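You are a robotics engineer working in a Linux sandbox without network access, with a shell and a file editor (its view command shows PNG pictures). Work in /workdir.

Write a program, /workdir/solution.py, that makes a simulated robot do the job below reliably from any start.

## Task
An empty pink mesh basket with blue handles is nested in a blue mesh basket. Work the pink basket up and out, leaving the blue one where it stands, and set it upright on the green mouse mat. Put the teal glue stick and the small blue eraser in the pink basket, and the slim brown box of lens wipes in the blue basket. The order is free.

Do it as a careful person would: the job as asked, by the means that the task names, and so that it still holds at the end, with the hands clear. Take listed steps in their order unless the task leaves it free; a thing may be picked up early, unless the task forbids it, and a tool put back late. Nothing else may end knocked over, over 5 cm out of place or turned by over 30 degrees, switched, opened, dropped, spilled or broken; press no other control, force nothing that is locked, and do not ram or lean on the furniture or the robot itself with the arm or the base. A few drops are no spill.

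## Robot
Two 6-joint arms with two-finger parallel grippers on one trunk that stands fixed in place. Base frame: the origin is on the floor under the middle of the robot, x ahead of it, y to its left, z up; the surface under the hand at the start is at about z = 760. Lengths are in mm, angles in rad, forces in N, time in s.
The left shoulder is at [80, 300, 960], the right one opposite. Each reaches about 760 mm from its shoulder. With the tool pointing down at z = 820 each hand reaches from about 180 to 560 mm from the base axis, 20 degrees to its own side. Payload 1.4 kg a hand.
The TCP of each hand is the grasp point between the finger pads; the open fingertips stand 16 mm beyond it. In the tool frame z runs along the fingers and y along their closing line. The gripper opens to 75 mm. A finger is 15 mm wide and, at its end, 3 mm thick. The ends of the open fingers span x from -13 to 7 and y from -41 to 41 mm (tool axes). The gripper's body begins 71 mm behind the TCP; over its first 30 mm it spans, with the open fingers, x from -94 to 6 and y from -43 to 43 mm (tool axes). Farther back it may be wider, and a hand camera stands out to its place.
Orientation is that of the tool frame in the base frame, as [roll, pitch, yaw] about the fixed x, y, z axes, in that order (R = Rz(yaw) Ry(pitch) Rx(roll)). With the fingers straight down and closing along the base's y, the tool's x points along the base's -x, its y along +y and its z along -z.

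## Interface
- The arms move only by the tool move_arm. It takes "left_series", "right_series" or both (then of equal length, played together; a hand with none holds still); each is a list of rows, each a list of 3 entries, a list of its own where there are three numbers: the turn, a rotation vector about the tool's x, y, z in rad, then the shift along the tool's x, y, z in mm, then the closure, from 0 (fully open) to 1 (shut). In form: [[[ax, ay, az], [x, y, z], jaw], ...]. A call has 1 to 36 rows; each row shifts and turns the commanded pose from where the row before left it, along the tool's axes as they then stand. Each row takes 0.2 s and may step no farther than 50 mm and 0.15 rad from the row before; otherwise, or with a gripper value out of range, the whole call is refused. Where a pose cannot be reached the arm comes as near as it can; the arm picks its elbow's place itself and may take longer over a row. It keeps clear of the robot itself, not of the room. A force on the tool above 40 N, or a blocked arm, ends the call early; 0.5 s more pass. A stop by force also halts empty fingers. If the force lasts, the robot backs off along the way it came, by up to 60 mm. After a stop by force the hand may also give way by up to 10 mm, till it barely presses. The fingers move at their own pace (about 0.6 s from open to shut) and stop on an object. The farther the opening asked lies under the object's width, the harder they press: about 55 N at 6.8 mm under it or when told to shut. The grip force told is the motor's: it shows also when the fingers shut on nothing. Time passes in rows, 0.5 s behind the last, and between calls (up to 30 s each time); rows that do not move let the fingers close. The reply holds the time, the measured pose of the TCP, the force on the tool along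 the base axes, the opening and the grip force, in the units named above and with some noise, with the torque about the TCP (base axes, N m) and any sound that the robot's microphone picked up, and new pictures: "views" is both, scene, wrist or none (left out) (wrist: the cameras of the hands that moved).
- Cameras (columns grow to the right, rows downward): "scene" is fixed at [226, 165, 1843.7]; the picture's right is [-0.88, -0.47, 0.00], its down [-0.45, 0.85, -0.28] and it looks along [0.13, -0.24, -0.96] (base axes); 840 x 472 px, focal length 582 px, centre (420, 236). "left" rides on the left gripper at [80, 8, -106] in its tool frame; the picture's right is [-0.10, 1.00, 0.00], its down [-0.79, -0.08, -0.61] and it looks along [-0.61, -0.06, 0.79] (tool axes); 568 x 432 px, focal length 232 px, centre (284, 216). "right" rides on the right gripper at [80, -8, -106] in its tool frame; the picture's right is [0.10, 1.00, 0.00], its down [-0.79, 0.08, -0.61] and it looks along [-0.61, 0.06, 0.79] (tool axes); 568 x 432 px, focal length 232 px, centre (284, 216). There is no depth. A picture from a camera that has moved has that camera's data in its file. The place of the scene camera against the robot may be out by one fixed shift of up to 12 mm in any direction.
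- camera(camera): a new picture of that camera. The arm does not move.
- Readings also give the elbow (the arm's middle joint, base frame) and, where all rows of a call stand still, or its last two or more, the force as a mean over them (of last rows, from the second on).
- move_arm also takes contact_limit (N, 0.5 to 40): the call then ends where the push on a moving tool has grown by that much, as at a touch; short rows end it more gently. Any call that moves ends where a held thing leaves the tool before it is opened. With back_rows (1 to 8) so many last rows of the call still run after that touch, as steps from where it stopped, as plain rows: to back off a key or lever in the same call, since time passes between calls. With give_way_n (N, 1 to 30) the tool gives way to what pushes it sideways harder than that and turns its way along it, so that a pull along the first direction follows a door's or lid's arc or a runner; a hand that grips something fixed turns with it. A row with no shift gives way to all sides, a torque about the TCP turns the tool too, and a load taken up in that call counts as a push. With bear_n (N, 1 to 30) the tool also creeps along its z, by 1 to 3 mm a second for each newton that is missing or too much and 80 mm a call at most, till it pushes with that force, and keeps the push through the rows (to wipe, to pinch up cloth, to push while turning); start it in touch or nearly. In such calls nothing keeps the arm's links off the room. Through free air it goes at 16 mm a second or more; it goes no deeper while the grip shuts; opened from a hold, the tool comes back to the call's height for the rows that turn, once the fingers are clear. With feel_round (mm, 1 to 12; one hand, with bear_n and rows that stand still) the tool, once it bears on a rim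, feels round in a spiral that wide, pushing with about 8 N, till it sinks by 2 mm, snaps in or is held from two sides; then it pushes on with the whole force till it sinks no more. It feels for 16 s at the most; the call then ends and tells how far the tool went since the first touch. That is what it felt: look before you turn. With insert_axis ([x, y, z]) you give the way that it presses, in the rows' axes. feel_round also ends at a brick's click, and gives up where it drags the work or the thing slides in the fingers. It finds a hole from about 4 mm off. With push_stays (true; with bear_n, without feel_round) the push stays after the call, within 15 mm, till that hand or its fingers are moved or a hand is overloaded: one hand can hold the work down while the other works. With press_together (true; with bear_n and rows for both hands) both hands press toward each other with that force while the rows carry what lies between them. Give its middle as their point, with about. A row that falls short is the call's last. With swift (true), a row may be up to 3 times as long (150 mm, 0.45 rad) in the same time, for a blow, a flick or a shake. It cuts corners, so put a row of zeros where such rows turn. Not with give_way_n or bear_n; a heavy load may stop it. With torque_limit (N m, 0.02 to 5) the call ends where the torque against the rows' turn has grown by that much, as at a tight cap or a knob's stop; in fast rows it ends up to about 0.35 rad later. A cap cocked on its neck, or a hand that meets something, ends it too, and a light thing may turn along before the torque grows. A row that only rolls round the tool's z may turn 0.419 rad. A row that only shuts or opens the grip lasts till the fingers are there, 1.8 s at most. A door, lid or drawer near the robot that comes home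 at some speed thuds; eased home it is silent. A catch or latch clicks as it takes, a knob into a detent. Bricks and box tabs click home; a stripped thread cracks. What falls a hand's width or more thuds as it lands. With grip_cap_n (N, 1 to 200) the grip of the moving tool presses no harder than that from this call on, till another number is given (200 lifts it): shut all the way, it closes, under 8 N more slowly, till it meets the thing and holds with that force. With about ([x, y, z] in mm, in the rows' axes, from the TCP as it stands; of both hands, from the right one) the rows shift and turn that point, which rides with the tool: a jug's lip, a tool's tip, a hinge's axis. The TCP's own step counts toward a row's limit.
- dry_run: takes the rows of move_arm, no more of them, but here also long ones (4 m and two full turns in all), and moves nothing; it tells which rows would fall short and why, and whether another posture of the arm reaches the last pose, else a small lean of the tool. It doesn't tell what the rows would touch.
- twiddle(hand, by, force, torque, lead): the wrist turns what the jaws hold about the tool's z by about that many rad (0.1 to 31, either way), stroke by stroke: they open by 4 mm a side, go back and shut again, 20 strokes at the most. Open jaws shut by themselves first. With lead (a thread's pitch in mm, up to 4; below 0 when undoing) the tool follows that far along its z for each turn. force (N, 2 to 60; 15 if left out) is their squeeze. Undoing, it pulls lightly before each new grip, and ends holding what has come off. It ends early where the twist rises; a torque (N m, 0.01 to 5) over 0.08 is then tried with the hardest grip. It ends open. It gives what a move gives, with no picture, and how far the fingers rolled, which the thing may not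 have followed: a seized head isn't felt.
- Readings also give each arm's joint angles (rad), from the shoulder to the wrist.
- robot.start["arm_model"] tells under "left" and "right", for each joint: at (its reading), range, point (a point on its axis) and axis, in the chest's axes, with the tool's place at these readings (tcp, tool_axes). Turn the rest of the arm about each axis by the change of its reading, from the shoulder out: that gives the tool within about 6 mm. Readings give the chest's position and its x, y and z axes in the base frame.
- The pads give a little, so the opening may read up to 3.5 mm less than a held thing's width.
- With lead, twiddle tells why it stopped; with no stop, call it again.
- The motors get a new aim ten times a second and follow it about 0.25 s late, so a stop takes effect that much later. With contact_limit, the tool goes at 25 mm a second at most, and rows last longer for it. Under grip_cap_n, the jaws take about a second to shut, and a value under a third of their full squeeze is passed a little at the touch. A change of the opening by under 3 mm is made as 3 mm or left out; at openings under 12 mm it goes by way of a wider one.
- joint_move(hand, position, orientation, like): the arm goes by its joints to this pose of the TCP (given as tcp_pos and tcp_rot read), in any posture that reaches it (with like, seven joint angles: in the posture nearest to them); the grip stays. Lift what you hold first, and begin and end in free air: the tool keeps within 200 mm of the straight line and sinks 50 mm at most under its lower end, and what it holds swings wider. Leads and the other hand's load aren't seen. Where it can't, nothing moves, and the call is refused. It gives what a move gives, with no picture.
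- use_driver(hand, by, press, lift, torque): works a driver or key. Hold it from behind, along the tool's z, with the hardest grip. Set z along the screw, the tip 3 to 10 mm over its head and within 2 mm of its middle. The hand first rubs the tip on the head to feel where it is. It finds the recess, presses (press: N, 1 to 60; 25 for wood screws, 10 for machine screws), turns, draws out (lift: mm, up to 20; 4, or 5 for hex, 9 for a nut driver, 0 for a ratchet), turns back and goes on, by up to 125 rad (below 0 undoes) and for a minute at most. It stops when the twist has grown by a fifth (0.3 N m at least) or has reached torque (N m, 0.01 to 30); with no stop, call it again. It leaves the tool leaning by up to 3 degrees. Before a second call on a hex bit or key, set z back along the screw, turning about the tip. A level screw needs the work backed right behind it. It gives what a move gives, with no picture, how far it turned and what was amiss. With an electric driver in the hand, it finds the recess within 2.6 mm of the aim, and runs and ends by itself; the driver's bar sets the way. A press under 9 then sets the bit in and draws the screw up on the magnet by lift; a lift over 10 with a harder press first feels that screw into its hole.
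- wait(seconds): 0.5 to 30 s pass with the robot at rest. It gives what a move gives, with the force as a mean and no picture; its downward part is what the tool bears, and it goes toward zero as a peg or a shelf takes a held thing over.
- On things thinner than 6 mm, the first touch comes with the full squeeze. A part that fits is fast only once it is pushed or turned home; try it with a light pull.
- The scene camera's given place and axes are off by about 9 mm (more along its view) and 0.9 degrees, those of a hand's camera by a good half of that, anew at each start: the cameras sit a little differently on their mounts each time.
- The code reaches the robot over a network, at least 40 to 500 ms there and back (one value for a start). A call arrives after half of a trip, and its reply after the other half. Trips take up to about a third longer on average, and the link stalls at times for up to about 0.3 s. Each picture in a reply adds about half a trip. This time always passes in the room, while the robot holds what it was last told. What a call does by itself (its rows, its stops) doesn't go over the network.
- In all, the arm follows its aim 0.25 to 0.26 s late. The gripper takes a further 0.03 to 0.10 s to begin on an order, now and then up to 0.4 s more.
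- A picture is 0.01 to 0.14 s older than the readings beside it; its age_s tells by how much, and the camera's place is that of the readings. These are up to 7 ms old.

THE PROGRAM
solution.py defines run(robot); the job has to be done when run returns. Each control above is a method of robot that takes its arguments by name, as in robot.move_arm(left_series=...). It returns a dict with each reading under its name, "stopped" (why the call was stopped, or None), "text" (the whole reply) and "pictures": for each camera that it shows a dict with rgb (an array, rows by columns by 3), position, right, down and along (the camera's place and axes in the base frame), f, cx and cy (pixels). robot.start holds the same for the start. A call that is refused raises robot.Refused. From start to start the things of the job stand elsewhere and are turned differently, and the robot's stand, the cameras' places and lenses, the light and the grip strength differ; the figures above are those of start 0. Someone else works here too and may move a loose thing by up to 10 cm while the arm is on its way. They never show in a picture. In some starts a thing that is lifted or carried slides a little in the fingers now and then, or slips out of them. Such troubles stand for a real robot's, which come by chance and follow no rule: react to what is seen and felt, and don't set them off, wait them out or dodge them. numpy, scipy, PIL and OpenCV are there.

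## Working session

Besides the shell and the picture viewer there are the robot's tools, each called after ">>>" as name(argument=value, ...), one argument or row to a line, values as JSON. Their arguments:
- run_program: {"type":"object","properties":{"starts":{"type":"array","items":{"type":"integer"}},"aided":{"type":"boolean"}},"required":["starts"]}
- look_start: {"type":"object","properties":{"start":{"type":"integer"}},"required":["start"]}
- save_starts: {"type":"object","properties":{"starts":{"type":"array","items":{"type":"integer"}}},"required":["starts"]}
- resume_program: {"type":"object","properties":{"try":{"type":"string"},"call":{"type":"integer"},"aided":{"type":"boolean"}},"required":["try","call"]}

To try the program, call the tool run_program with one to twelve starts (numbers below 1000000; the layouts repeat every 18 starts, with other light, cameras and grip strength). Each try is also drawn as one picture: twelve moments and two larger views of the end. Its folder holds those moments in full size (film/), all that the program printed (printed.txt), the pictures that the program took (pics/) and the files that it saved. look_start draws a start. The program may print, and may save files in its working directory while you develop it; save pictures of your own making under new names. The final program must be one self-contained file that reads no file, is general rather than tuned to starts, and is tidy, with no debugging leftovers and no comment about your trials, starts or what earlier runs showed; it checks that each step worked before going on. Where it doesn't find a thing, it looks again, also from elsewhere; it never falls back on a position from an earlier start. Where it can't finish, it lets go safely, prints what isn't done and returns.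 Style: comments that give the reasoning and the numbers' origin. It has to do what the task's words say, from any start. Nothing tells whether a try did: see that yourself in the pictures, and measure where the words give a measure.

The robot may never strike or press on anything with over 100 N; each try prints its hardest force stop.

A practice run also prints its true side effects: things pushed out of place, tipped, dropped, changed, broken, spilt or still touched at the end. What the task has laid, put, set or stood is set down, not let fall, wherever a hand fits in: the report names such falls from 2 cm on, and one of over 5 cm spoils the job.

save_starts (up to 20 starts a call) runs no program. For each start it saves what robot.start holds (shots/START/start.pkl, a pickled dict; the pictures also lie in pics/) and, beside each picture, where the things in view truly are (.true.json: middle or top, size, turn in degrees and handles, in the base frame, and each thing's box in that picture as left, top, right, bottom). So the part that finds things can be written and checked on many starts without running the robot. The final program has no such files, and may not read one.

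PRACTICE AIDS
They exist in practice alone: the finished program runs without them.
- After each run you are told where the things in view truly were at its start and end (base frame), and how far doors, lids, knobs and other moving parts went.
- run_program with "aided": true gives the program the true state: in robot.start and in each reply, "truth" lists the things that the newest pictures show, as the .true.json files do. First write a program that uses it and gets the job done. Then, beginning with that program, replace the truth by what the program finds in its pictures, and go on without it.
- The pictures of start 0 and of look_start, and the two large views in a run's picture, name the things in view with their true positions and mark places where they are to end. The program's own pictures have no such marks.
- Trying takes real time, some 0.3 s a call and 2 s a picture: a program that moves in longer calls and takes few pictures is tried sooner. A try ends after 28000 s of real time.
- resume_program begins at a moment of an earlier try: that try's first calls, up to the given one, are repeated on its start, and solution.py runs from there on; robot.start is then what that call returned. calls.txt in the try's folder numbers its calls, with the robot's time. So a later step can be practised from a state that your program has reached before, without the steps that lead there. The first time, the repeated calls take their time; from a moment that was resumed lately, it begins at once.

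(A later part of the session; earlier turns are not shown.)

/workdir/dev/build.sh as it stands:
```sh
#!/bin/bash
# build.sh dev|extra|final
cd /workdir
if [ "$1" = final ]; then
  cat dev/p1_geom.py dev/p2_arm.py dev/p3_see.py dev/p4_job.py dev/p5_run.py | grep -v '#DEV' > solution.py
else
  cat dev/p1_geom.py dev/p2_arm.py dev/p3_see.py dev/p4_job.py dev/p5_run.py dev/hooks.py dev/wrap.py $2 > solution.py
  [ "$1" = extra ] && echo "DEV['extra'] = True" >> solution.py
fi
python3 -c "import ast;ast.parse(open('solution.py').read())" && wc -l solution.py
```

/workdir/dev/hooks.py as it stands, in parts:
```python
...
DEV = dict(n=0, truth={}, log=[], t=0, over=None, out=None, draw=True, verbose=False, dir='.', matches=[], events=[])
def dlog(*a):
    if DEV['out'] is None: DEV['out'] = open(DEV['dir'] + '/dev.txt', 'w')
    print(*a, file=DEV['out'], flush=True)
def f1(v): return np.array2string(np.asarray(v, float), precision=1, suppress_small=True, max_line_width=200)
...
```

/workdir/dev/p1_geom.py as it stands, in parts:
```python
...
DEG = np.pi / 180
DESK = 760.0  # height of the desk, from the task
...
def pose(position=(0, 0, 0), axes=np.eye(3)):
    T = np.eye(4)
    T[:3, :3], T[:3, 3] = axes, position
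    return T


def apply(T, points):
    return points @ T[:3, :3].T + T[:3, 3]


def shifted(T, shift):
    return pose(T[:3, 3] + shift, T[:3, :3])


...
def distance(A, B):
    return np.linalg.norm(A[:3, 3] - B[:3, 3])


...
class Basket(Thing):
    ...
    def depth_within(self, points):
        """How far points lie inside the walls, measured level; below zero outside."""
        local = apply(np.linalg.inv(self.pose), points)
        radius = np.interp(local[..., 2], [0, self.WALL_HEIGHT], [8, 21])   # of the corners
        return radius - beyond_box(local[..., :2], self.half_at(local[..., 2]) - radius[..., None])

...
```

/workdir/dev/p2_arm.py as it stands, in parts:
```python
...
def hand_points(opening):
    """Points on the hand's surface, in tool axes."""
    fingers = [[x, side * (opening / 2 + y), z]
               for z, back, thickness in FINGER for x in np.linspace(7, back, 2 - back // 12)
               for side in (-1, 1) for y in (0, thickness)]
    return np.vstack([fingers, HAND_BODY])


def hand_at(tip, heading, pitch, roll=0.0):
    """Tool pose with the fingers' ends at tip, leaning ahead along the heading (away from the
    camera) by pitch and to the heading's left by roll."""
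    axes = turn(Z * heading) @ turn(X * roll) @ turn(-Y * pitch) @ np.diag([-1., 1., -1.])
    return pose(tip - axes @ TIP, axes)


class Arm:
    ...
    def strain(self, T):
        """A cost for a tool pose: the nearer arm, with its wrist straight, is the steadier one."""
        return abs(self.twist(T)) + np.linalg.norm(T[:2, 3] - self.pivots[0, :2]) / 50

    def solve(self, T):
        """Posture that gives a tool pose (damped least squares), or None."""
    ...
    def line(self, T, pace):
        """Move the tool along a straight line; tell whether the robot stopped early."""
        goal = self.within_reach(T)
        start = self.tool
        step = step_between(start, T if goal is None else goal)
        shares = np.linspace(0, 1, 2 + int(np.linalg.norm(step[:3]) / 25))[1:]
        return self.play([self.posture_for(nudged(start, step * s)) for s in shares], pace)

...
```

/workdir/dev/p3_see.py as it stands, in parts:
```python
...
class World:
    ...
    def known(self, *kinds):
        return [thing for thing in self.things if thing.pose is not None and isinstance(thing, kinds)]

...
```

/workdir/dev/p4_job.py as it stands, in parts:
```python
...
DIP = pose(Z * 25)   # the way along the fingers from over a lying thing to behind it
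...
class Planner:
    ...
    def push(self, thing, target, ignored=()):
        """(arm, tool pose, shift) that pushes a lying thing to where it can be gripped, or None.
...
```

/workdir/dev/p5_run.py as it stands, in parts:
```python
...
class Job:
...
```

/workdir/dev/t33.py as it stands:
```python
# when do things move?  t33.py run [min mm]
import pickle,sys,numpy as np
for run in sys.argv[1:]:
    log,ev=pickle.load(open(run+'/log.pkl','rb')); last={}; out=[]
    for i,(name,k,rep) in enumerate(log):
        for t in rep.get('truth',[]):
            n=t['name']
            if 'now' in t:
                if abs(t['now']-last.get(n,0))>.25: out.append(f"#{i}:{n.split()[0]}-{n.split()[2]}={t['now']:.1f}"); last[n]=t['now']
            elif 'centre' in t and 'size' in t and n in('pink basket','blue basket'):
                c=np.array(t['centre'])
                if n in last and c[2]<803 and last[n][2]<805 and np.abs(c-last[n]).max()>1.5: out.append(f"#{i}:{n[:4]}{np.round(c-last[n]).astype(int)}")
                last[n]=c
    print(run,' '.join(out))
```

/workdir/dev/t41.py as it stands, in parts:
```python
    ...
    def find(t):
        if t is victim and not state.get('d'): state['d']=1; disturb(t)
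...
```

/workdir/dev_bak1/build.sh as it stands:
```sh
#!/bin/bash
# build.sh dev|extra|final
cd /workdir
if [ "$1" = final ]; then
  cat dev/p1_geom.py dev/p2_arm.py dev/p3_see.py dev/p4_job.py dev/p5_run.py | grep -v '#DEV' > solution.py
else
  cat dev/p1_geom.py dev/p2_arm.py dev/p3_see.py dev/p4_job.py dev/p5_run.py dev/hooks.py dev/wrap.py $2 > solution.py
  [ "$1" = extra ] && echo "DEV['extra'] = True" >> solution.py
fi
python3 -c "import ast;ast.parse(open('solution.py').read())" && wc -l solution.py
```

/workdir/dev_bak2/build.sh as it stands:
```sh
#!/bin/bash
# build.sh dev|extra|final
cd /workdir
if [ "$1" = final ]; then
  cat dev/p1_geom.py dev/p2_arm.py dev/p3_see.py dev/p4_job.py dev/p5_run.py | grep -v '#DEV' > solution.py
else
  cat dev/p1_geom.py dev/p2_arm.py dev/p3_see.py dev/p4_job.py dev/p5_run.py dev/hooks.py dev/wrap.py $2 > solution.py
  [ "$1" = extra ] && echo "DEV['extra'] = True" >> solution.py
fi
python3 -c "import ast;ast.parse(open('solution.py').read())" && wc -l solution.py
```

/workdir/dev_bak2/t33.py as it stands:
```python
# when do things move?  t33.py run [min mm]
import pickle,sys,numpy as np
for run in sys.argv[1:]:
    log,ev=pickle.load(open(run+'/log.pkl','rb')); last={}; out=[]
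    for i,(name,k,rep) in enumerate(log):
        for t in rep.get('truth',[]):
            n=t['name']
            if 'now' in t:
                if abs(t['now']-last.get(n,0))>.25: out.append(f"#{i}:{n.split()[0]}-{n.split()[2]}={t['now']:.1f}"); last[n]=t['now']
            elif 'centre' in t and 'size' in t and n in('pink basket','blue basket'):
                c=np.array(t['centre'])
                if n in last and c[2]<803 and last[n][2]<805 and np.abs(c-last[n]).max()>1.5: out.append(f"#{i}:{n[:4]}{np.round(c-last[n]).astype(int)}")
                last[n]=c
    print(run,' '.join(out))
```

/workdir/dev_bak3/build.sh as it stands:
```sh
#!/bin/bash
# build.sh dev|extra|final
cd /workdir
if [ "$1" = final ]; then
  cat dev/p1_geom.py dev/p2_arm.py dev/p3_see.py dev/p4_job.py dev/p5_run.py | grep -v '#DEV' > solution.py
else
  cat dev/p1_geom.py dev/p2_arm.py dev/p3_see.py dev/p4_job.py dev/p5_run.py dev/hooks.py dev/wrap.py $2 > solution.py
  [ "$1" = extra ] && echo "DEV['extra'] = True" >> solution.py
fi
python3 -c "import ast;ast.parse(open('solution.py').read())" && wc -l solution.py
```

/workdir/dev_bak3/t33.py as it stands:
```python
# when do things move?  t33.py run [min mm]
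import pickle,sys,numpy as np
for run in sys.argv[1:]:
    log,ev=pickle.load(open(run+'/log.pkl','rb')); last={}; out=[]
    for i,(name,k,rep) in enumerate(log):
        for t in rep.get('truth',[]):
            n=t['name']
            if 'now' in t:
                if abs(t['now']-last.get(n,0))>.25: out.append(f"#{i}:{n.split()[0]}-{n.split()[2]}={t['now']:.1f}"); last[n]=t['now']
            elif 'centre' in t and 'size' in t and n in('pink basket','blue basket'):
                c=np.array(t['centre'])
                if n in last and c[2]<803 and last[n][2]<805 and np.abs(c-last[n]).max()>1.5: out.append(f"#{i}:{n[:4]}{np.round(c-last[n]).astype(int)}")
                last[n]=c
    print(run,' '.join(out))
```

```bash
cd /workdir/dev && cat > x_hem.py <<'E'

# before a flat item is moved, push it up to the nearest basket
_move = Job.move
def hem(self, thing, target):
    if isinstance(thing, Item) and not isinstance(thing, Stick) and thing.name not in DEV.setdefault('hemmed', []):
        DEV['hemmed'].append(thing.name); self.find(thing); w = self.world
        for _ in range(2):
            T = thing.pose; b = min(w.known(Basket), key=lambda b: distance(b.pose, T)); u = (b.pose[:3, 3] - T[:3, 3]) * [1, 1, 0]; u /= np.linalg.norm(u)
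            def gap(s):
                q = apply(T, thing.body) + u * s; q[:, 2] = DESK + 82; return (-b.depth_within(q) - 3).min()
            s = next(s for s in range(400) if gap(s) < 8)
            if s < 10: break
            s = min(s, 130); line = T[:3, 3] - np.outer(np.arange(80), u); spot = line[np.argmax(thing.room(line) > 7)]; hand = hand_points(0); best = []
            for h, p, r in product(range(0, 360, 30), (20, 35), (0, -20, 20)):
                t = hand_at(np.zeros(3), h * DEG, p * DEG, r * DEG); t = shifted(t, spot - min(apply(t, hand), key=lambda x: x[2])); st = t @ np.linalg.inv(DIP)
                room = self.planner.room([st, shifted(t, u * s / 2), shifted(t, u * s)], hand, [thing]).min()
                for a in self.arms:
                    if room > 5 and all(a.solve(P) is not None for P in (shifted(st, Z * 45), t, shifted(t, u * s))): best.append((min(room, 15) - a.strain(t) - abs(r) / 5, a, st))
            if not best: break
            _, a, st = max(best, key=lambda o: o[0]); dlog('HEM', thing.name, f1(u * s)); self.push(thing, a, st, u * s); self.find(thing)
    return _move(self, thing, target)
Job.move = hem
E
cd /workdir; dev/build.sh extra dev/x_hem.py
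```

```text
1426 solution.py
```

>>> run_program(
  starts=[29,33,35],
  aided=true,
)

```text
start 29: the program ran to its end; ended at 220 s after 113 calls; force stops 1, the hardest at 43 N; side effects: none; picture: runs/016_start29/film.png
truly, at the start (base frame, mm): pink basket middle [490.0, 50.0, 839.0], turned -90.0 degrees; green mouse mat top [509.0, -237.0, 762.0], turned -88.0 degrees; glue stick middle [384.0, -191.0, 808.0], turned 56.0 degrees; pink basket top [490.0, 50.0, 803.0], turned -90.0 degrees; blue eraser middle [379.0, -253.0, 768.0], turned 165.0 degrees; lens wipes box middle [513.0, 203.0, 768.0], turned 66.0 degrees; blue basket top [490.0, 50.0, 763.0], turned -90.0 degrees; green mouse mat middle [540.0, -230.0, 761.0], turned -90.0 degrees; pink basket left handle middle [490.0, 111.0, 881.0], turned to -0.0 degrees (shut 0.0, open 100.0); blue basket left handle middle [490.0, 111.0, 842.0], turned to -0.0 degrees (shut 0.0, open 100.0); blue basket middle [490.0, 50.0, 799.0], turned -90.0 degrees; pink basket right handle middle [490.0, -11.0, 881.0], turned to -0.0 degrees (shut 0.0, open 100.0); blue basket right handle middle [490.0, -11.0, 842.0], turned to -0.0 degrees (shut 0.0, open 100.0); blue butterfly claw hair clip jaw middle [685.0, 322.0, 781.0], turned to -0.0 degrees (shut 0.0, open 52.0); blue butterfly claw hair clip middle [685.0, 322.0, 767.0], turned -115.0 degrees; black claw hair clip jaw middle [698.0, 244.0, 774.0], turned to -0.0 degrees (shut 0.0, open 52.0)
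truly, at the end (base frame, mm): pink basket middle [519.0, -232.0, 802.0], turned -90.0 degrees; green mouse mat top [509.0, -237.0, 762.0], turned -88.0 degrees; glue stick middle [503.0, -270.0, 814.0], turned 17.0 degrees; pink basket top [519.0, -232.0, 765.0], turned -90.0 degrees; blue eraser middle [527.0, -216.0, 773.0], turned -178.0 degrees; lens wipes box middle [513.0, 203.0, 768.0], turned 66.0 degrees; blue basket top [490.0, 44.0, 763.0], turned -91.0 degrees
truly, parts that move: pink basket left handle turns from 0 (shut) to 100 (open) degrees: -0 at the start, -0 to -0 on the way, -0 at the end; blue basket left handle turns from 0 (shut) to 100 (open) degrees: -0 at the start, -0 to -0 on the way, -0 at the end; pink basket right handle turns from 0 (shut) to 100 (open) degrees: -0 at the start, -0 to -0 on the way, -0 at the end; blue basket right handle turns from 0 (shut) to 100 (open) degrees: -0 at the start, -0 to -0 on the way, -0 at the end; blue butterfly claw hair clip jaw turns from 0 (shut) to 52 (open) degrees: -0 at the start, -0 to -0 on the way, -0 at the end; black claw hair clip jaw turns from 0 (shut) to 52 (open) degrees: -0 at the start, -0 to -0 on the way, -0 at the end; pink plush hair clip jaw turns from 0 (shut) to 24 (open) degrees: -0 at the start, -0 to -0 on the way, -0 at the end; white plush rabbit hair clip jaw turns from 0 (shut) to 24 (open) degrees: -0 at the start, -0 to -0 on the way, -0 at the end
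Setback: the right hand ran into something.
Setback: things lie otherwise than planned round the eraser.
Setback: the left hand can't reach a place on its way.
Setback: the left hand can't reach a place on its way.
Setback: the left hand can't reach a place on its way.
Setback: the left hand can't reach a place on its way.
Setback: the left hand can't reach a place on its way.
Setback: the left hand can't reach a place on its way.
Not done: the box of lens wipes is not known to be on or in the blue basket.

start 33: the program ran to its end; ended at 336 s after 156 calls; force stops 0; side effects: none; picture: runs/016_start33/film.png
truly, at the start (base frame, mm): pink basket middle [540.0, 50.0, 839.0], turned -90.0 degrees; green mouse mat top [559.0, -237.0, 762.0], turned -88.0 degrees; glue stick middle [448.0, -46.0, 808.0], turned 1.0 degrees; pink basket top [540.0, 50.0, 803.0], turned -90.0 degrees; blue eraser middle [432.0, -243.0, 768.0], turned 144.0 degrees; lens wipes box middle [472.0, 235.0, 768.0], turned -154.0 degrees; blue basket top [540.0, 50.0, 763.0], turned -90.0 degrees; green mouse mat middle [590.0, -230.0, 761.0], turned -90.0 degrees; pink basket left handle middle [540.0, 111.0, 881.0], turned to -0.0 degrees (shut 0.0, open 100.0); blue basket left handle middle [540.0, 111.0, 842.0], turned to -0.0 degrees (shut 0.0, open 100.0); blue basket middle [540.0, 50.0, 799.0], turned -90.0 degrees; pink basket right handle middle [540.0, -11.0, 881.0], turned to -0.0 degrees (shut 0.0, open 100.0); blue basket right handle middle [540.0, -11.0, 842.0], turned to -0.0 degrees (shut 0.0, open 100.0); blue butterfly claw hair clip jaw middle [735.0, 322.0, 781.0], turned to -0.0 degrees (shut 0.0, open 52.0); blue butterfly claw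 hair clip middle [735.0, 322.0, 767.0], turned -115.0 degrees; blue bow hair clip middle [724.0, 174.0, 767.0], turned -32.0 degrees
truly, at the end (base frame, mm): pink basket middle [572.0, -228.0, 802.0], turned -92.0 degrees; green mouse mat top [563.0, -236.0, 762.0], turned -88.0 degrees; glue stick middle [555.0, -258.0, 814.0], turned 0.0 degrees; pink basket top [572.0, -228.0, 765.0], turned -92.0 degrees; blue eraser middle [589.0, -212.0, 773.0], turned -179.0 degrees; lens wipes box middle [541.0, 47.0, 771.0], turned 89.0 degrees; blue basket top [540.0, 45.0, 763.0], turned -91.0 degrees
truly, parts that move: pink basket left handle turns from 0 (shut) to 100 (open) degrees: -0 at the start, -0 to -0 on the way, -0 at the end; blue basket left handle turns from 0 (shut) to 100 (open) degrees: -0 at the start, -0 to -0 on the way, -0 at the end; pink basket right handle turns from 0 (shut) to 100 (open) degrees: -0 at the start, -0 to -0 on the way, -0 at the end; blue basket right handle turns from 0 (shut) to 100 (open) degrees: -0 at the start, -0 to -0 on the way, -0 at the end; blue butterfly claw hair clip jaw turns from 0 (shut) to 52 (open) degrees: -0 at the start, -0 to -0 on the way, -0 at the end; black claw hair clip jaw turns from 0 (shut) to 52 (open) degrees: -0 at the start, -0 to -0 on the way, -0 at the end; pink plush hair clip jaw turns from 0 (shut) to 24 (open) degrees: -0 at the start, -0 to -0 on the way, -0 at the end; silver bow hair clip jaw turns from 0 (shut) to 24 (open) degrees: -0 at the start, -0 to -0 on the way, -0 at the end
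Setback: the box of lens wipes had to be pushed into the open.

start 35: the program ran to its end; ended at 415 s after 213 calls; force stops 0; side effects: mouse mat was pushed out of place; picture: runs/016_start35/film.png
truly, at the start (base frame, mm): pink basket middle [490.0, 0.0, 839.0], turned -90.0 degrees; green mouse mat top [509.0, -287.0, 762.0], turned -88.0 degrees; glue stick middle [418.0, -207.0, 808.0], turned -141.0 degrees; pink basket top [490.0, 0.0, 803.0], turned -90.0 degrees; blue eraser middle [411.0, -287.0, 768.0], turned -163.0 degrees; lens wipes box middle [443.0, 255.0, 768.0], turned -154.0 degrees; blue basket top [490.0, 0.0, 763.0], turned -90.0 degrees; green mouse mat middle [540.0, -280.0, 761.0], turned -90.0 degrees; pink basket left handle middle [490.0, 61.0, 881.0], turned to -0.0 degrees (shut 0.0, open 100.0); pink basket right handle middle [490.0, -61.0, 881.0], turned to -0.0 degrees (shut 0.0, open 100.0); blue basket left handle middle [490.0, 61.0, 842.0], turned to -0.0 degrees (shut 0.0, open 100.0); blue basket right handle middle [490.0, -61.0, 842.0], turned to -0.0 degrees (shut 0.0, open 100.0); blue butterfly claw hair clip jaw middle [685.0, 272.0, 781.0], turned to -0.0 degrees (shut 0.0, open 52.0); blue butterfly claw hair clip middle [685.0, 272.0, 767.0], turned -115.0 degrees; blue basket middle [490.0, 0.0, 799.0], turned -90.0 degrees; black claw hair clip jaw middle [698.0, 194.0, 774.0], turned to -0.0 degrees (shut 0.0, open 52.0)
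truly, at the end (base frame, mm): pink basket middle [591.0, -279.0, 802.0], turned -91.0 degrees; green mouse mat top [565.0, -287.0, 762.0], turned -88.0 degrees; glue stick middle [591.0, -281.0, 830.0], turned -156.0 degrees; pink basket top [591.0, -279.0, 765.0], turned -91.0 degrees; blue eraser middle [592.0, -278.0, 773.0], turned 179.0 degrees; lens wipes box middle [489.0, -4.0, 771.0], turned 89.0 degrees; blue basket top [489.0, -4.0, 763.0], turned -91.0 degrees
truly, parts that move: pink basket left handle turns from 0 (shut) to 100 (open) degrees: -0 at the start, -0 to -0 on the way, -0 at the end; pink basket right handle turns from 0 (shut) to 100 (open) degrees: -0 at the start, -0 to -0 on the way, -0 at the end; blue basket left handle turns from 0 (shut) to 100 (open) degrees: -0 at the start, -0 to -0 on the way, -0 at the end; blue basket right handle turns from 0 (shut) to 100 (open) degrees: -0 at the start, -0 to -0 on the way, -0 at the end; blue butterfly claw hair clip jaw turns from 0 (shut) to 52 (open) degrees: -0 at the start, -0 to -0 on the way, -0 at the end; black claw hair clip jaw turns from 0 (shut) to 52 (open) degrees: -0 at the start, -0 to -0 on the way, -0 at the end; pink plush hair clip jaw turns from 0 (shut) to 24 (open) degrees: -0 at the start, -0 to -0 on the way, -0 at the end; silver bow hair clip jaw turns from 0 (shut) to 24 (open) degrees: -0 at the start, -0 to -0 on the way, -0 at the end
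Setback: the eraser had to be pushed into the open.
Setback: the box of lens wipes had to be pushed into the open.
Setback: the box of lens wipes slipped out of the fingers.
```

```bash
cd /workdir && sed -n '/HEM eraser/,/MOVE glue/p' runs/016_start29/dev.txt | cut -c1-230 | sed 's/pink bask[^;]*;//; s/; lens wipe.*held/ held/; s/; lens wipe.*//' | head -42; echo; sed -n '/MOVE box/,$p' runs/016_start29/dev.txt | cut -c1-200 | head -20
```

```text
HEM eraser [47.4  7.8 -0. ]
  [68s #32] r 26r  tool [ 305.4 -292.8  900.3] open 39.6 F [4.2, 1.6, 0.3]  
  [71s #33] r 3r  tool [ 304.7 -292.2  900.7] open 0.0 F [0.7, -0.3, -0.7]  
  V10 right: eras q0.88/1.0 e[11 -3 0]-0d; glue q0.90/1.0 e[10 -2 0] 
  [74s #35] r 11r  tool [ 352.1 -269.7  848.3] open 0.0 F [-2.5, -0.6, 0.6]  
  V11 right: eras q0.88/1.0 e[11 -2 0]-0d 
  descend: want [ 352 -267  806] h30 p35 r0 off [ 1.4 -3.  42.2] [-0.2  0.4 -0.3]
  [76s #37] r 6r  tool [ 352.  -268.9  826.5] open 0.0 F [2.2, -1.2, 2.3]  
  [78s #38] r 7r  tool [ 350.8 -266.3  806.2] open 0.0 F [0.5, 1.0, 3.0]  
  at grip: want [ 352 -267  806] h30 p35 r0 off [-0.9  1.1  0.6] [ 0.3 -0.1  0.3]
  X12  glue stic [ 384 -191  808] y56 t0; blue eras [ 411 -301  768] y169 t0
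  [80s #40] r 10r  tool [ 365.3 -260.9  785.2] open 0.0 F [0.5, -1.9, 1.2]  
  behind: want [ 364 -260  785] h30 p35 r0 off [ 1.1 -0.6  0.1] [-0.1  0.1 -0.2]
  X13  glue stic [ 384 -191  808] y56 t0; blue eras [ 411 -301  768] y169 t0
  [83s #42] r 11r  tool [ 410.7 -252.8  786.1] open 0.0 F [-3.9, -0.8, 0.7]  
  pushed: want [ 412 -253  785] h30 p35 r0 off [-0.9 -0.3  1. ] [-0.1 -0.1 -0.1]
  X14  glue stic [ 384 -191  808] y56 t0; blue eras [ 411 -301  768] y169 t0
  [87s #44] r 16r  tool [ 411.5 -252.5  900.6] open 0.0 F [2.0, 0.2, -2.5]  
  V15 right: gree q0.97/0.5 e[10 -2 -1]-0d; pink q0.78/0.8 e[11 -2 0]0d; eras q0.88/0.6 e[10 -2 0]-2d; glue q0.97/1.0 e[10 0 0] 
HEM eraser [17.7 11.3 -0. ]
  [92s #46] r 17r  tool [ 326.7 -317.6  897.8] open 0.0 F [3.9, 0.9, 0.9]  
  [93s #47] r 3r  tool [ 326.7 -317.6  897.7] open 0.0 F [2.6, 1.4, 1.6]  
  V16 right: pink q0.79/0.8 e[11 -3 0]0d; eras q0.87/1.0 e[11 -3 0]-2d; glue q0.94/1.0 e[10 -1 0] 
  [96s #49] r 7r  tool [ 376.6 -321.6  848.5] open 0.0 F [-2.1, 0.5, -0.4]  
  V17 right: eras q0.91/1.0 e[11 -3 0]-1d; glue q0.19/1.0 NO 
  descend: want [ 380 -321  806] h1 p35 r-0 off [-2.4 -1.8 42.4] [-0.   0.4 -0.8]
  [98s #51] r 6r  tool [ 381.2 -320.4  828.5] open 0.0 F [0.1, 0.0, 2.9]  
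  [100s #52] r 7r  tool [ 379.1 -321.9  804.6] open 0.0 F [-0.5, 1.6, 2.0]  
  at grip: want [ 380 -321  806] h1 p35 r-0 off [-0.6 -1.1 -1. ] [-0.2  0.  -0.1]
  X18  glue stic [ 384 -191  808] y56 t0; blue eras [ 411 -301  768] y169 t0
  [102s #54] r 9r  tool [ 393.5 -321.7  789.9] open 0.0 F [-7.7, 0.1, 8.9]  
  [104s #55] r 4r  tool [ 394.4 -320.9  789.5] open 0.0 F [-9.0, -1.0, 14.5]  
  [105s #56] r 4r  tool [ 396.2 -320.8  789.2] open 0.0 F [-11.4, -1.8, 17.3]  
  behind: want [ 394 -320  785] h1 p35 r-0 off [ 2.1 -0.4  4.1] [-0.3 -0.3 -0.1]
  X19  glue stic [ 384 -191  808] y56 t0; blue eras [ 415 -301  767] y169 t1
  [107s #58] r 6r  tool [ 400.3 -319.5  788.5] open 0.0 F [-18.9, -3.5, 27.7]  
  [109s #59] r 5r  tool [ 398.  -322.6  788.6] open 0.0 F [-1.3, -0.8, 2.7] STOP row 5 (right hand): the force on the tool passed its limit at 43 N (the readings are from after the stop); the commanded pose is now the me 
SETBACK the right hand ran into something
MOVE eraser
  PLAN eraser -12.7 r [ 419 -311  784] h78 p30 r-9 | -14.6 r [ 416 -323  784] h78 p38 r-9
  [114s #60] r 16r  tool [ 398.6 -320.3  897.3] open 0.0 F [-0.1, 0.7, -2.5]  
  [120s #61] r 29r  tool [ 401.3 -357.7  898. ] open 0.0 F [-4.3, 2.4, -0.3]  

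MOVE box of lens wipes
  PLAN box of lens wipes -6.8 l [537 225 780] h-115 p22 r0 | -7.4 l [526 195 785] h65 p22 r9
  [218s #112] r 22r  tool [ 194.4 -594.6  931.4] open 38.0 F [0.6, 0.9, -1.5]  
SETBACK the left hand can't reach a place on its way
MOVE box of lens wipes
  PLAN box of lens wipes -6.8 l [537 225 780] h-115 p22 r0 | -7.4 l [526 195 785] h65 p22 r9
SETBACK the left hand can't reach a place on its way
MOVE box of lens wipes
  PLAN box of lens wipes -6.8 l [537 225 780] h-115 p22 r0 | -7.4 l [526 195 785] h65 p22 r9
SETBACK the left hand can't reach a place on its way
MOVE box of lens wipes
  PLAN box of lens wipes -6.8 l [537 225 780] h-115 p22 r0 | -7.4 l [526 195 785] h65 p22 r9
SETBACK the left hand can't reach a place on its way
MOVE box of lens wipes
  PLAN box of lens wipes -6.8 l [537 225 780] h-115 p22 r0 | -7.4 l [526 195 785] h65 p22 r9
SETBACK the left hand can't reach a place on its way
MOVE box of lens wipes
  PLAN box of lens wipes -6.8 l [537 225 780] h-115 p22 r0 | -7.4 l [526 195 785] h65 p22 r9
SETBACK the left hand can't reach a place on its way
  V35 scene: gree q0.99/1.0 [ 551 -231  760]; blue q0.96/1.0 [501  44 760]; pink q0.93/1.0 e[11 -1 0]-0d; box  q0.94/0.9 e[13 1 0]-0d; eras q0.88/1.0 e[12 -1 0]-1d; glue q0.89/1.0 e[11 -1 0] 
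```

```bash
cd /workdir && sed -n '/HEM eraser/,$p' runs/016_start35/dev.txt | cut -c1-260 | grep -v "^  \[" | sed 's/; blue bask.*held/ held/; s/; blue bask.*//' ; python3 dev/t33.py runs/016*
```

```text
HEM eraser [38.   1.1 -0. ]
  V10 right: gree q1.00/0.6 e[-2 -4 -1]-0d; pink q0.76/1.0 e[-2 -4 0]-1d; eras q0.84/1.0 e[-1 -2 0]0d 
  V11 right: gree q1.02/0.3 e[-2 -4 -1]-0d; eras q0.85/1.0 e[-1 -1 0]0d 
  descend: want [ 379 -305  806] h61 p35 r0 off [-0.7 -2.1 44. ] [ 0.1  0.3 -0.2]
  at grip: want [ 379 -305  806] h61 p35 r0 off [-0.4 -0.6 -0.5] [0.2 0.3 0.1]
  X12 pink bask [ 542 -280  802] y-91 t0; glue stic [ 418 -207  808] y-141 t0; blue eras [ 411 -287  768] y-163 t0; lens wipe [443 255 768] y-154 t0
  behind: want [ 386 -293  785] h61 p35 r0 off [ 0.1 -0.4  1.7] [-0.  -0.1 -0.2]
  X13 pink bask [ 542 -280  802] y-91 t0; glue stic [ 418 -207  808] y-141 t0; blue eras [ 411 -287  768] y-163 t0; lens wipe [443 255 768] y-154 t0
  pushed: want [ 424 -291  785] h61 p35 r0 off [ 4.9 -1.1  2.1] [-0.6 -1.8 -0.1]
  X14 pink bask [ 575 -281  802] y-91 t0; glue stic [ 418 -207  808] y-141 t0; blue eras [ 466 -288  768] y179 t0; lens wipe [443 255 768] y-154 t0
  V15 right: pink q0.75/0.8 e[-1 -4 0]-1d; eras q0.90/1.0 e[-1 -2 0]-0d; glue q0.95/1.0 e[-1 -1 0] 
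HEM eraser [23.   1.1 -0. ]
  V16 right: gree q0.17/0.4 NO; pink q0.64/0.8 e[-1 -3 0]-2d; eras q0.85/1.0 e[-1 -2 0]-0d 
  V17 right: pink q0.68/0.6 e[-1 -2 0]-1d; eras q0.88/1.0 e[-1 -2 0]-0d 
  descend: want [ 434 -308  804] h90 p35 r-20 off [ 1.7 -2.3 46.7] [-0.2 -0.5 -0.1]
  at grip: want [ 434 -308  804] h90 p35 r-20 off [-0.5 -0.2 -0.3] [-0.   0.2 -0.1]
  X18 pink bask [ 575 -281  802] y-91 t0; glue stic [ 418 -207  808] y-141 t0; blue eras [ 466 -288  768] y179 t0; lens wipe [443 255 768] y-154 t0
  behind: want [ 441 -294  785] h90 p35 r-20 off [-0.7 -0.2 -0.7] [ 0.1 -0.   0. ]
  X19 pink bask [ 575 -281  802] y-91 t0; glue stic [ 418 -207  808] y-141 t0; blue eras [ 466 -288  768] y179 t0; lens wipe [443 255 768] y-154 t0
  pushed: want [ 464 -293  785] h90 p35 r-20 off [-4.2 -0.  -2.1] [ 0.4  1.2 -0.2]
  X20 pink bask [ 590 -280  802] y-91 t0; glue stic [ 418 -207  808] y-141 t0; blue eras [ 483 -287  768] y180 t0; lens wipe [443 255 768] y-154 t0
  V21 right: gree q0.13/0.3 NO; pink q0.63/0.6 NO; eras q0.96/0.8 e[ 0 -3 0]-1d; glue q0.95/1.0 e[-1 1 0] 
  PLAN eraser 
  PLAN eraser 2.7 r [ 422 -331  780] h89 p22 r0 | 2.0 r [ 422 -329  780] h89 p15 r0
  DRAG right [ 482 -295  799] h90 p35 r-40 [-60.6 -35.    0. ]
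      fit eraser q 0.86 maha 20.6 [ 2.9  0.6 -0.6] [ 0.1  0.  -0.4] [-4.9  0.4] -0.4
  V22 right: gree q0.09/0.4 NO; pink q0.72/0.7 e[-9 -2 0]-2d; eras q0.86/1.0 e[-6 -2 0]-1d 
  V23 right: gree q0.13/0.3 NO; pink q0.62/0.6 e[-6 -1 0]-1d; eras q0.89/0.8 e[-7 -2 0]-1d 
  descend: want [ 475 -295  799] h90 p35 r-40 off [-1.  -1.3 45.3] [-0.2 -0.3 -0.2]
  at grip: want [ 475 -295  799] h90 p35 r-40 off [ 0.2  1.5 -0. ] [-0.1  0.1  0.3]
  X24 pink bask [ 590 -280  802] y-91 t0; glue stic [ 418 -207  808] y-141 t0; blue eras [ 483 -287  768] y180 t0; lens wipe [443 255 768] y-154 t0
  behind: want [ 489 -280  783] h90 p35 r-40 off [ 1.4 -2.   0.9] [ 0.2 -0.1  0. ]
  X25 pink bask [ 590 -280  802] y-91 t0; glue stic [ 418 -207  808] y-141 t0; blue eras [ 483 -287  768] y180 t0; lens wipe [443 255 768] y-154 t0
  pushed: want [ 428 -315  783] h90 p35 r-40 off [3.4 0.7 6.1] [-0.5 -1.1  0.2]
  X26 pink bask [ 590 -280  802] y-91 t0; glue stic [ 418 -207  808] y-141 t0; blue eras [ 437 -300  768] y171 t0; lens wipe [443 255 768] y-154 t0
  V27 right: gree q0.15/0.4 NO; pink q0.82/0.6 e[-5 -3 0]-2d; eras q0.92/1.0 e[-6 -2 0]-0d; glue q0.97/1.0 e[-5 0 0] 
SETBACK the eraser had to be pushed into the open
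MOVE eraser
  PLAN eraser 0.8 r [ 430 -308  780] h81 p22 r0 | 0.7 r [ 430 -310  780] h81 p30 r-0
  V28 right: gree q0.39/0.6 NO; pink q0.69/0.8 e[-5 -2 0]-1d; eras q0.80/1.0 e[-6 -1 0]-0d; glue q0.94/1.0 e[-5 0 0] 
  V29 right: gree q0.02/0.3 NO; pink q0.80/0.4 e[-5 -2 0]-1d; eras q0.88/0.8 e[-6 0 0]-0d 
  descend: want [ 430 -306  780] h81 p22 r-0 off [ 0.6  0.1 44.5] [ 0.1 -0.1  0.2]
  at grip: want [ 430 -306  780] h81 p22 r-0 off [-0.7 -0.4 -1.1] [0.1 0.2 0.1]
  X30 pink bask [ 590 -280  802] y-91 t0; glue stic [ 418 -207  808] y-141 t0; blue eras [ 437 -300  768] y171 t0; lens wipe [443 255 768] y-154 t0
  lifted: want [ 430 -308  780] h81 p22 r0 off [ -1.9   0.1 121.8] [ 0.4  0.4 -0.3]
  X31 pink bask [ 590 -280  802] y-91 t0; glue stic [ 418 -207  808] y-141 t0; blue eras [ 435 -300  892] y171 t0; lens wipe [443 255 768] y-154 t0 held e[-6 -1 0]-1d
  place: want [ 585 -282  783] h88 p22 r0 off [-157.3  -25.8  119.3] [ 0.4  0.4 -7.8]
    load eraser q 0.84 [ 0.3 -0.4  6.2] [ 0.2 -0.5 -0. ] tilt 7 e[-3 1 -2]-0d tilt7
  V32 right: pink q0.77/0.5 e[-5 -3 0]-1d; glue q0.94/1.0 e[-5 1 0] 
  place: want [ 585 -284  789] h88 p22 r0 off [-1.1  3.6 95.5] [ 0.9 -6.4 -0.8]
  down: want [ 585 -284  789] h88 p22 r0 off [-0.1  0.5 -5.3] [ 0.   0.1 -0. ]
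  X33 pink bask [ 591 -280  802] y-91 t0; glue stic [ 418 -207  808] y-141 t0; blue eras [ 591 -278  773] y179 t0; lens wipe [443 255 768] y-154 t0 held e[-5 2 -5]-1d
  V34 right: blue q0.69/0.4 [488   2 760]; pink q0.83/0.6 e[-4 -3 0]-1d; eras q0.78/1.0 e[-4 -2 0]-1d; glue q0.91/1.0 e[-3 -1 0] 
MOVE glue stick
  PLAN glue stick 
  PLAN glue stick 12.4 r [ 407 -210  843] h15 p30 r-0 | 12.0 r [ 407 -208  843] h0 p30 r0
  V35 right: gree q0.98/0.6 e[-5 -2 -1]-1d; blue q0.82/0.9 e[-1 4 0]-1d; pink q0.85/0.9 e[-4 -3 0]-1d; glue q0.90/1.0 e[-3 -1 0] 
  V36 right: gree q0.97/0.6 e[-4 -3 -1]-1d; blue q0.82/0.9 e[0 3 0]-1d; pink q0.79/0.8 e[-3 -3 0]-1d; glue q0.91/1.0 e[-3 -1 0] 
  descend: want [ 407 -210  843] h16 p30 r-0 off [-1.6  2.  41.9] [-0.2  0.4 -0.1]
  at grip: want [ 407 -210  843] h16 p30 r-0 off [-0.3 -0.6  1. ] [-0.1 -0.1  0.1]
  X37 pink bask [ 590 -280  802] y-91 t0; glue stic [ 418 -207  808] y-141 t0; blue eras [ 591 -278  773] y179 t0; lens wipe [443 255 768] y-154 t0
  lifted: want [ 407 -210  843] h15 p30 r-0 off [ -2.1  -1.2 122.4] [-0.1  0.2  0.9]
  X38 pink bask [ 590 -280  802] y-91 t0; glue stic [ 416 -209  932] y-141 t1; blue eras [ 591 -278  773] y179 t0; lens wipe [443 255 768] y-154 t0 held e[-2 0 1] tilt1
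  place: want [ 578 -283  846] h-1 p30 r0 off [-172.5   71.8  119.2] [-0.1  0.2 17.3]
    load glue stick q 0.92 [ 0.6 -0.4  1. ] [-0.1 -0.5  0. ] tilt 0 e[-2 -3 0]
  V39 right: pink q0.95/0.5 e[-4 -3 0]-0d; eras q0.94/0.7 e[-4 -3 0]-1d 
  place: want [ 578 -282  847] h-1 p29 r-0 off [  1.3  -1.5 115.1] [ 0.1 -0.3 -0.4]
  down: want [ 578 -282  847] h-1 p29 r-0 off [ 8.1  0.7 14.8] [ 0.1 -2.3 -0.1]
  X40 pink bask [ 591 -280  802] y-91 t0; glue stic [ 595 -281  830] y-156 t4; blue eras [ 593 -278  773] y179 t0; lens wipe [443 255 768] y-154 t0 held e[ 1 -1 -1] tilt4
  V41 right: pink q0.82/0.8 e[-6 -3 0]-0d; eras q0.91/0.5 e[-5 -3 0]-1d; glue q0.91/0.8 e[ 14 -3 -16] 
MOVE box of lens wipes
HEM box of lens wipes [  21.1 -128.3   -0. ]
  V42 left: box  q0.92/1.0 e[5 3 0]-1d 
  V43 left: box  q0.94/0.9 e[6 2 0]-0d 
  descend: want [427 283 806] h1 p35 r-0 off [-3.   1.7 43.5] [-0.7 -0.4 -0.5]
  at grip: want [427 283 806] h1 p35 r-0 off [ 1.1  1.3 -0.4] [0.1 0.  0. ]
  X44 pink bask [ 591 -279  802] y-91 t0; glue stic [ 591 -281  830] y-156 t0; blue eras [ 592 -278  773] y179 t0; lens wipe [443 255 768] y-154 t0
  behind: want [441 283 786] h1 p35 r-0 off [ 1.8 -0.2  1.9] [-0.1 -0.2 -0.2]
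  X45 pink bask [ 591 -279  802] y-91 t0; glue stic [ 591 -281  830] y-156 t0; blue eras [ 592 -278  773] y179 t0; lens wipe [443 255 768] y-154 t0
  pushed: want [462 155 786] h1 p35 r-0 off [ 1.9  0.4 -1.8] [ 0.3  0.  -0.1]
  X46 pink bask [ 591 -279  802] y-91 t0; glue stic [ 591 -281  830] y-156 t0; blue eras [ 592 -278  773] y179 t0; lens wipe [474 130 768] y-171 t0
  V47 left: blue q0.80/0.7 e[-1 3 0]-0d; box  q0.86/0.8 e[3 2 0]0d 
HEM box of lens wipes [  1.6 -17.9  -0. ]
  V48 left: blue q0.72/0.8 e[0 3 0]-0d; box  q0.91/1.0 e[2 3 0]0d 
  V49 left: box  q0.82/1.0 e[3 3 0]0d 
  descend: want [460 167 806] h-30 p35 r-0 off [-5.4  2.7 44.1] [ 0.5  0.4 -0.2]
  at grip: want [460 167 806] h-30 p35 r-0 off [0.7 1.  0. ] [ 0.1 -0.3  0.1]
  X50 pink bask [ 591 -279  802] y-91 t0; glue stic [ 591 -281  830] y-156 t0; blue eras [ 592 -278  773] y179 t0; lens wipe [474 129 768] y-171 t0
  behind: want [472 160 786] h-30 p35 r-0 off [2.8 0.3 1.3] [ 0.1 -0.8 -0. ]
  X51 pink bask [ 591 -279  802] y-91 t0; glue stic [ 591 -281  830] y-156 t0; blue eras [ 592 -278  773] y179 t0; lens wipe [477 126 768] y-172 t0
  pushed: want [474 142 786] h-30 p35 r-0 off [-5.5  1.4 -5.3] [ 0.1  1.1 -0.2]
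  X52 pink bask [ 591 -279  802] y-91 t0; glue stic [ 591 -281  830] y-156 t0; blue eras [ 592 -278  773] y179 t0; lens wipe [478 111 768] y-173 t0
  V53 left: blue q0.81/0.8 e[0 3 0]-1d; box  q0.83/1.0 e[5 3 0]-1d 
  PLAN box of lens wipes 
  PLAN box of lens wipes -2.6 l [416 147 780] h6 p22 r-0 | -3.9 l [413 147 780] h6 p38 r-0
  DRAG left [526 116 802] h-30 p20 r-40 [-60.6  35.    0. ]
  V54 left: blue q0.70/0.9 e[1 3 0]-0d; box  q0.91/0.9 e[2 3 0]-0d 
  V55 left: blue q0.68/0.8 e[1 3 0]-0d; box  q0.94/0.8 e[2 3 0]-0d 
  descend: want [523 117 802] h-29 p20 r-40 off [-0.4  0.3 46.9] [-0.6 -0.3 -0.5]
  at grip: want [523 117 802] h-29 p20 r-40 off [-1.1  1.3 -4.8] [0.2 0.2 0.1]
  X56 pink bask [ 591 -279  802] y-91 t0; glue stic [ 591 -281  830] y-156 t0; blue eras [ 592 -278  773] y179 t0; lens wipe [478 110 768] y-173 t0
  behind: want [523 100 784] h-29 p20 r-40 off [ 1.1  0.4 -1.4] [-0.2 -0.3  0.1]
  X57 pink bask [ 591 -279  802] y-91 t0; glue stic [ 591 -281  830] y-156 t0; blue eras [ 592 -278  773] y179 t0; lens wipe [478 110 768] y-173 t0
  pushed: want [463 135 784] h-29 p20 r-40 off [ 0.9 -1.9  0.7] [-0.1 -0.3 -0.1]
  X58 pink bask [ 591 -279  802] y-91 t0; glue stic [ 591 -281  830] y-156 t0; blue eras [ 592 -278  773] y179 t0; lens wipe [420 143 768] y-173 t0
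  V59 left: blue q0.81/0.8 e[2 3 0]-0d; box  q0.72/0.8 e[6 1 0]-2d 
SETBACK the box of lens wipes had to be pushed into the open
MOVE box of lens wipes
  PLAN box of lens wipes -3.9 l [419 146 785] h5 p22 r-9 | -5.9 l [417 145 785] h5 p30 r-9
  V60 left: blue q0.74/0.7 e[2 3 0]-0d; box  q0.89/1.0 e[4 3 0]-0d 
  V61 left: blue q0.86/0.6 e[2 3 0]-0d; box  q0.81/0.9 e[4 3 0]-0d 
  descend: want [417 148 785] h7 p22 r-9 off [-2.1 -1.9 44.3] [ 0.1  0.1 -0.5]
  at grip: want [417 148 785] h7 p22 r-9 off [-0.2 -1.   0.8] [-0.1  0.1 -0.2]
  X62 pink bask [ 591 -279  802] y-91 t0; glue stic [ 591 -281  830] y-156 t0; blue eras [ 592 -278  773] y179 t0; lens wipe [419 143 768] y-173 t0
SETBACK the box of lens wipes slipped out of the fingers
MOVE box of lens wipes
      fit glue stick q 0.94 maha 20.0 [1.4 0.4 0.5] [-0.   0.1  0.1] [-10.6  -3.2] 0.3
  V63 scene: gree q0.81/1.0 [ 594 -282  760]; blue q0.96/1.0 [489  -4 760]; pink q0.93/1.0 e[-2 -3 0]-0d; box  q0.92/1.0 e[2 2 0]-0d; eras q0.70/0.8 e[-1 -2 0]-1d; glue q0.94/1.0 e[ 5 -6 -16] 
  PLAN box of lens wipes -2.7 l [413 143 780] h7 p22 r0 | -3.8 l [411 143 780] h7 p30 r-0
  V64 left: blue q0.75/0.7 e[0 0 0]-0d; box  q0.91/1.0 e[2 2 0]-0d 
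  V65 left: blue q0.88/0.5 e[0 0 0]-0d; box  q0.82/1.0 e[3 2 0]-0d 
  descend: want [414 143 780] h7 p22 r0 off [ 1.7  0.2 44.8] [ 0.1 -0.6  0. ]
  at grip: want [414 143 780] h7 p22 r0 off [1.6 0.8 0.4] [ 0.2 -0.3 -0.3]
  X66 pink bask [ 591 -279  802] y-91 t0; glue stic [ 591 -281  830] y-156 t0; blue eras [ 592 -278  773] y179 t0; lens wipe [417 142 768] y-173 t0
  lifted: want [413 143 780] h7 p22 r0 off [  2.5   2.8 122.2] [ 0.1 -0.   0.3]
  X67 pink bask [ 591 -279  802] y-91 t0; glue stic [ 591 -281  830] y-156 t0; blue eras [ 592 -278  773] y179 t0; lens wipe [416 144 892] y-172 t1 held e[ 4 3 -1]-1d tilt1
  place: want [489   1 783] h-91 p22 r0 off [-74.2 145.1 119.2] [ 0.  -0.1 98.4]
    load box of lens wipes q 0.90 [ 0.2 -0.4 -2.1] [-0.4  1.  -0. ] tilt 4 e[2 5 3]-1d tilt4
  V68 left: blue q0.85/0.5 e[1 1 0]-1d 
  place: want [490   1 782] h-92 p23 r-0 off [  0.8  -4.1 116. ] [-1.6 -3.4  1. ]
  down: want [490   1 782] h-92 p23 r-0 off [ 1.2 -0.9 -0.3] [-0.4 -0.4 -0.3]
  X69 pink bask [ 591 -279  802] y-91 t0; glue stic [ 591 -281  830] y-156 t0; blue eras [ 592 -278  773] y179 t0; lens wipe [490  -5 775] y89 t1 held e[ 1 1 -4]-1d tilt1
  V70 left: blue q0.87/0.6 e[1 1 0]-1d; box  q0.88/0.8 e[ 0 -6 0]-1d 
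  V71 scene: gree q0.95/0.8 [ 594 -283  760]; blue q0.97/1.0 [490  -4 760]; pink q0.93/1.0 e[-2 -4 0]-1d; box  q0.83/1.0 e[ 2 -4 0]-1d; eras q0.79/0.7 e[-1 -3 0]-1d; glue q0.94/1.0 e[ 5 -7 -16] 
END 414.6 cpu 22.953717598
runs/016_start29 #14:blue[ 1 -5  0] #29:pink[ 0  1 -2]
runs/016_start33 #15:blue[ 0 -5  0] #43:pink[2 0 0]
runs/016_start35 #14:blue[ 0 -3  0] #43:pink[32 -1  0] #58:pink[15  1  0] #121:pink[6 1 0] #122:pink[-5 -1  0]
```

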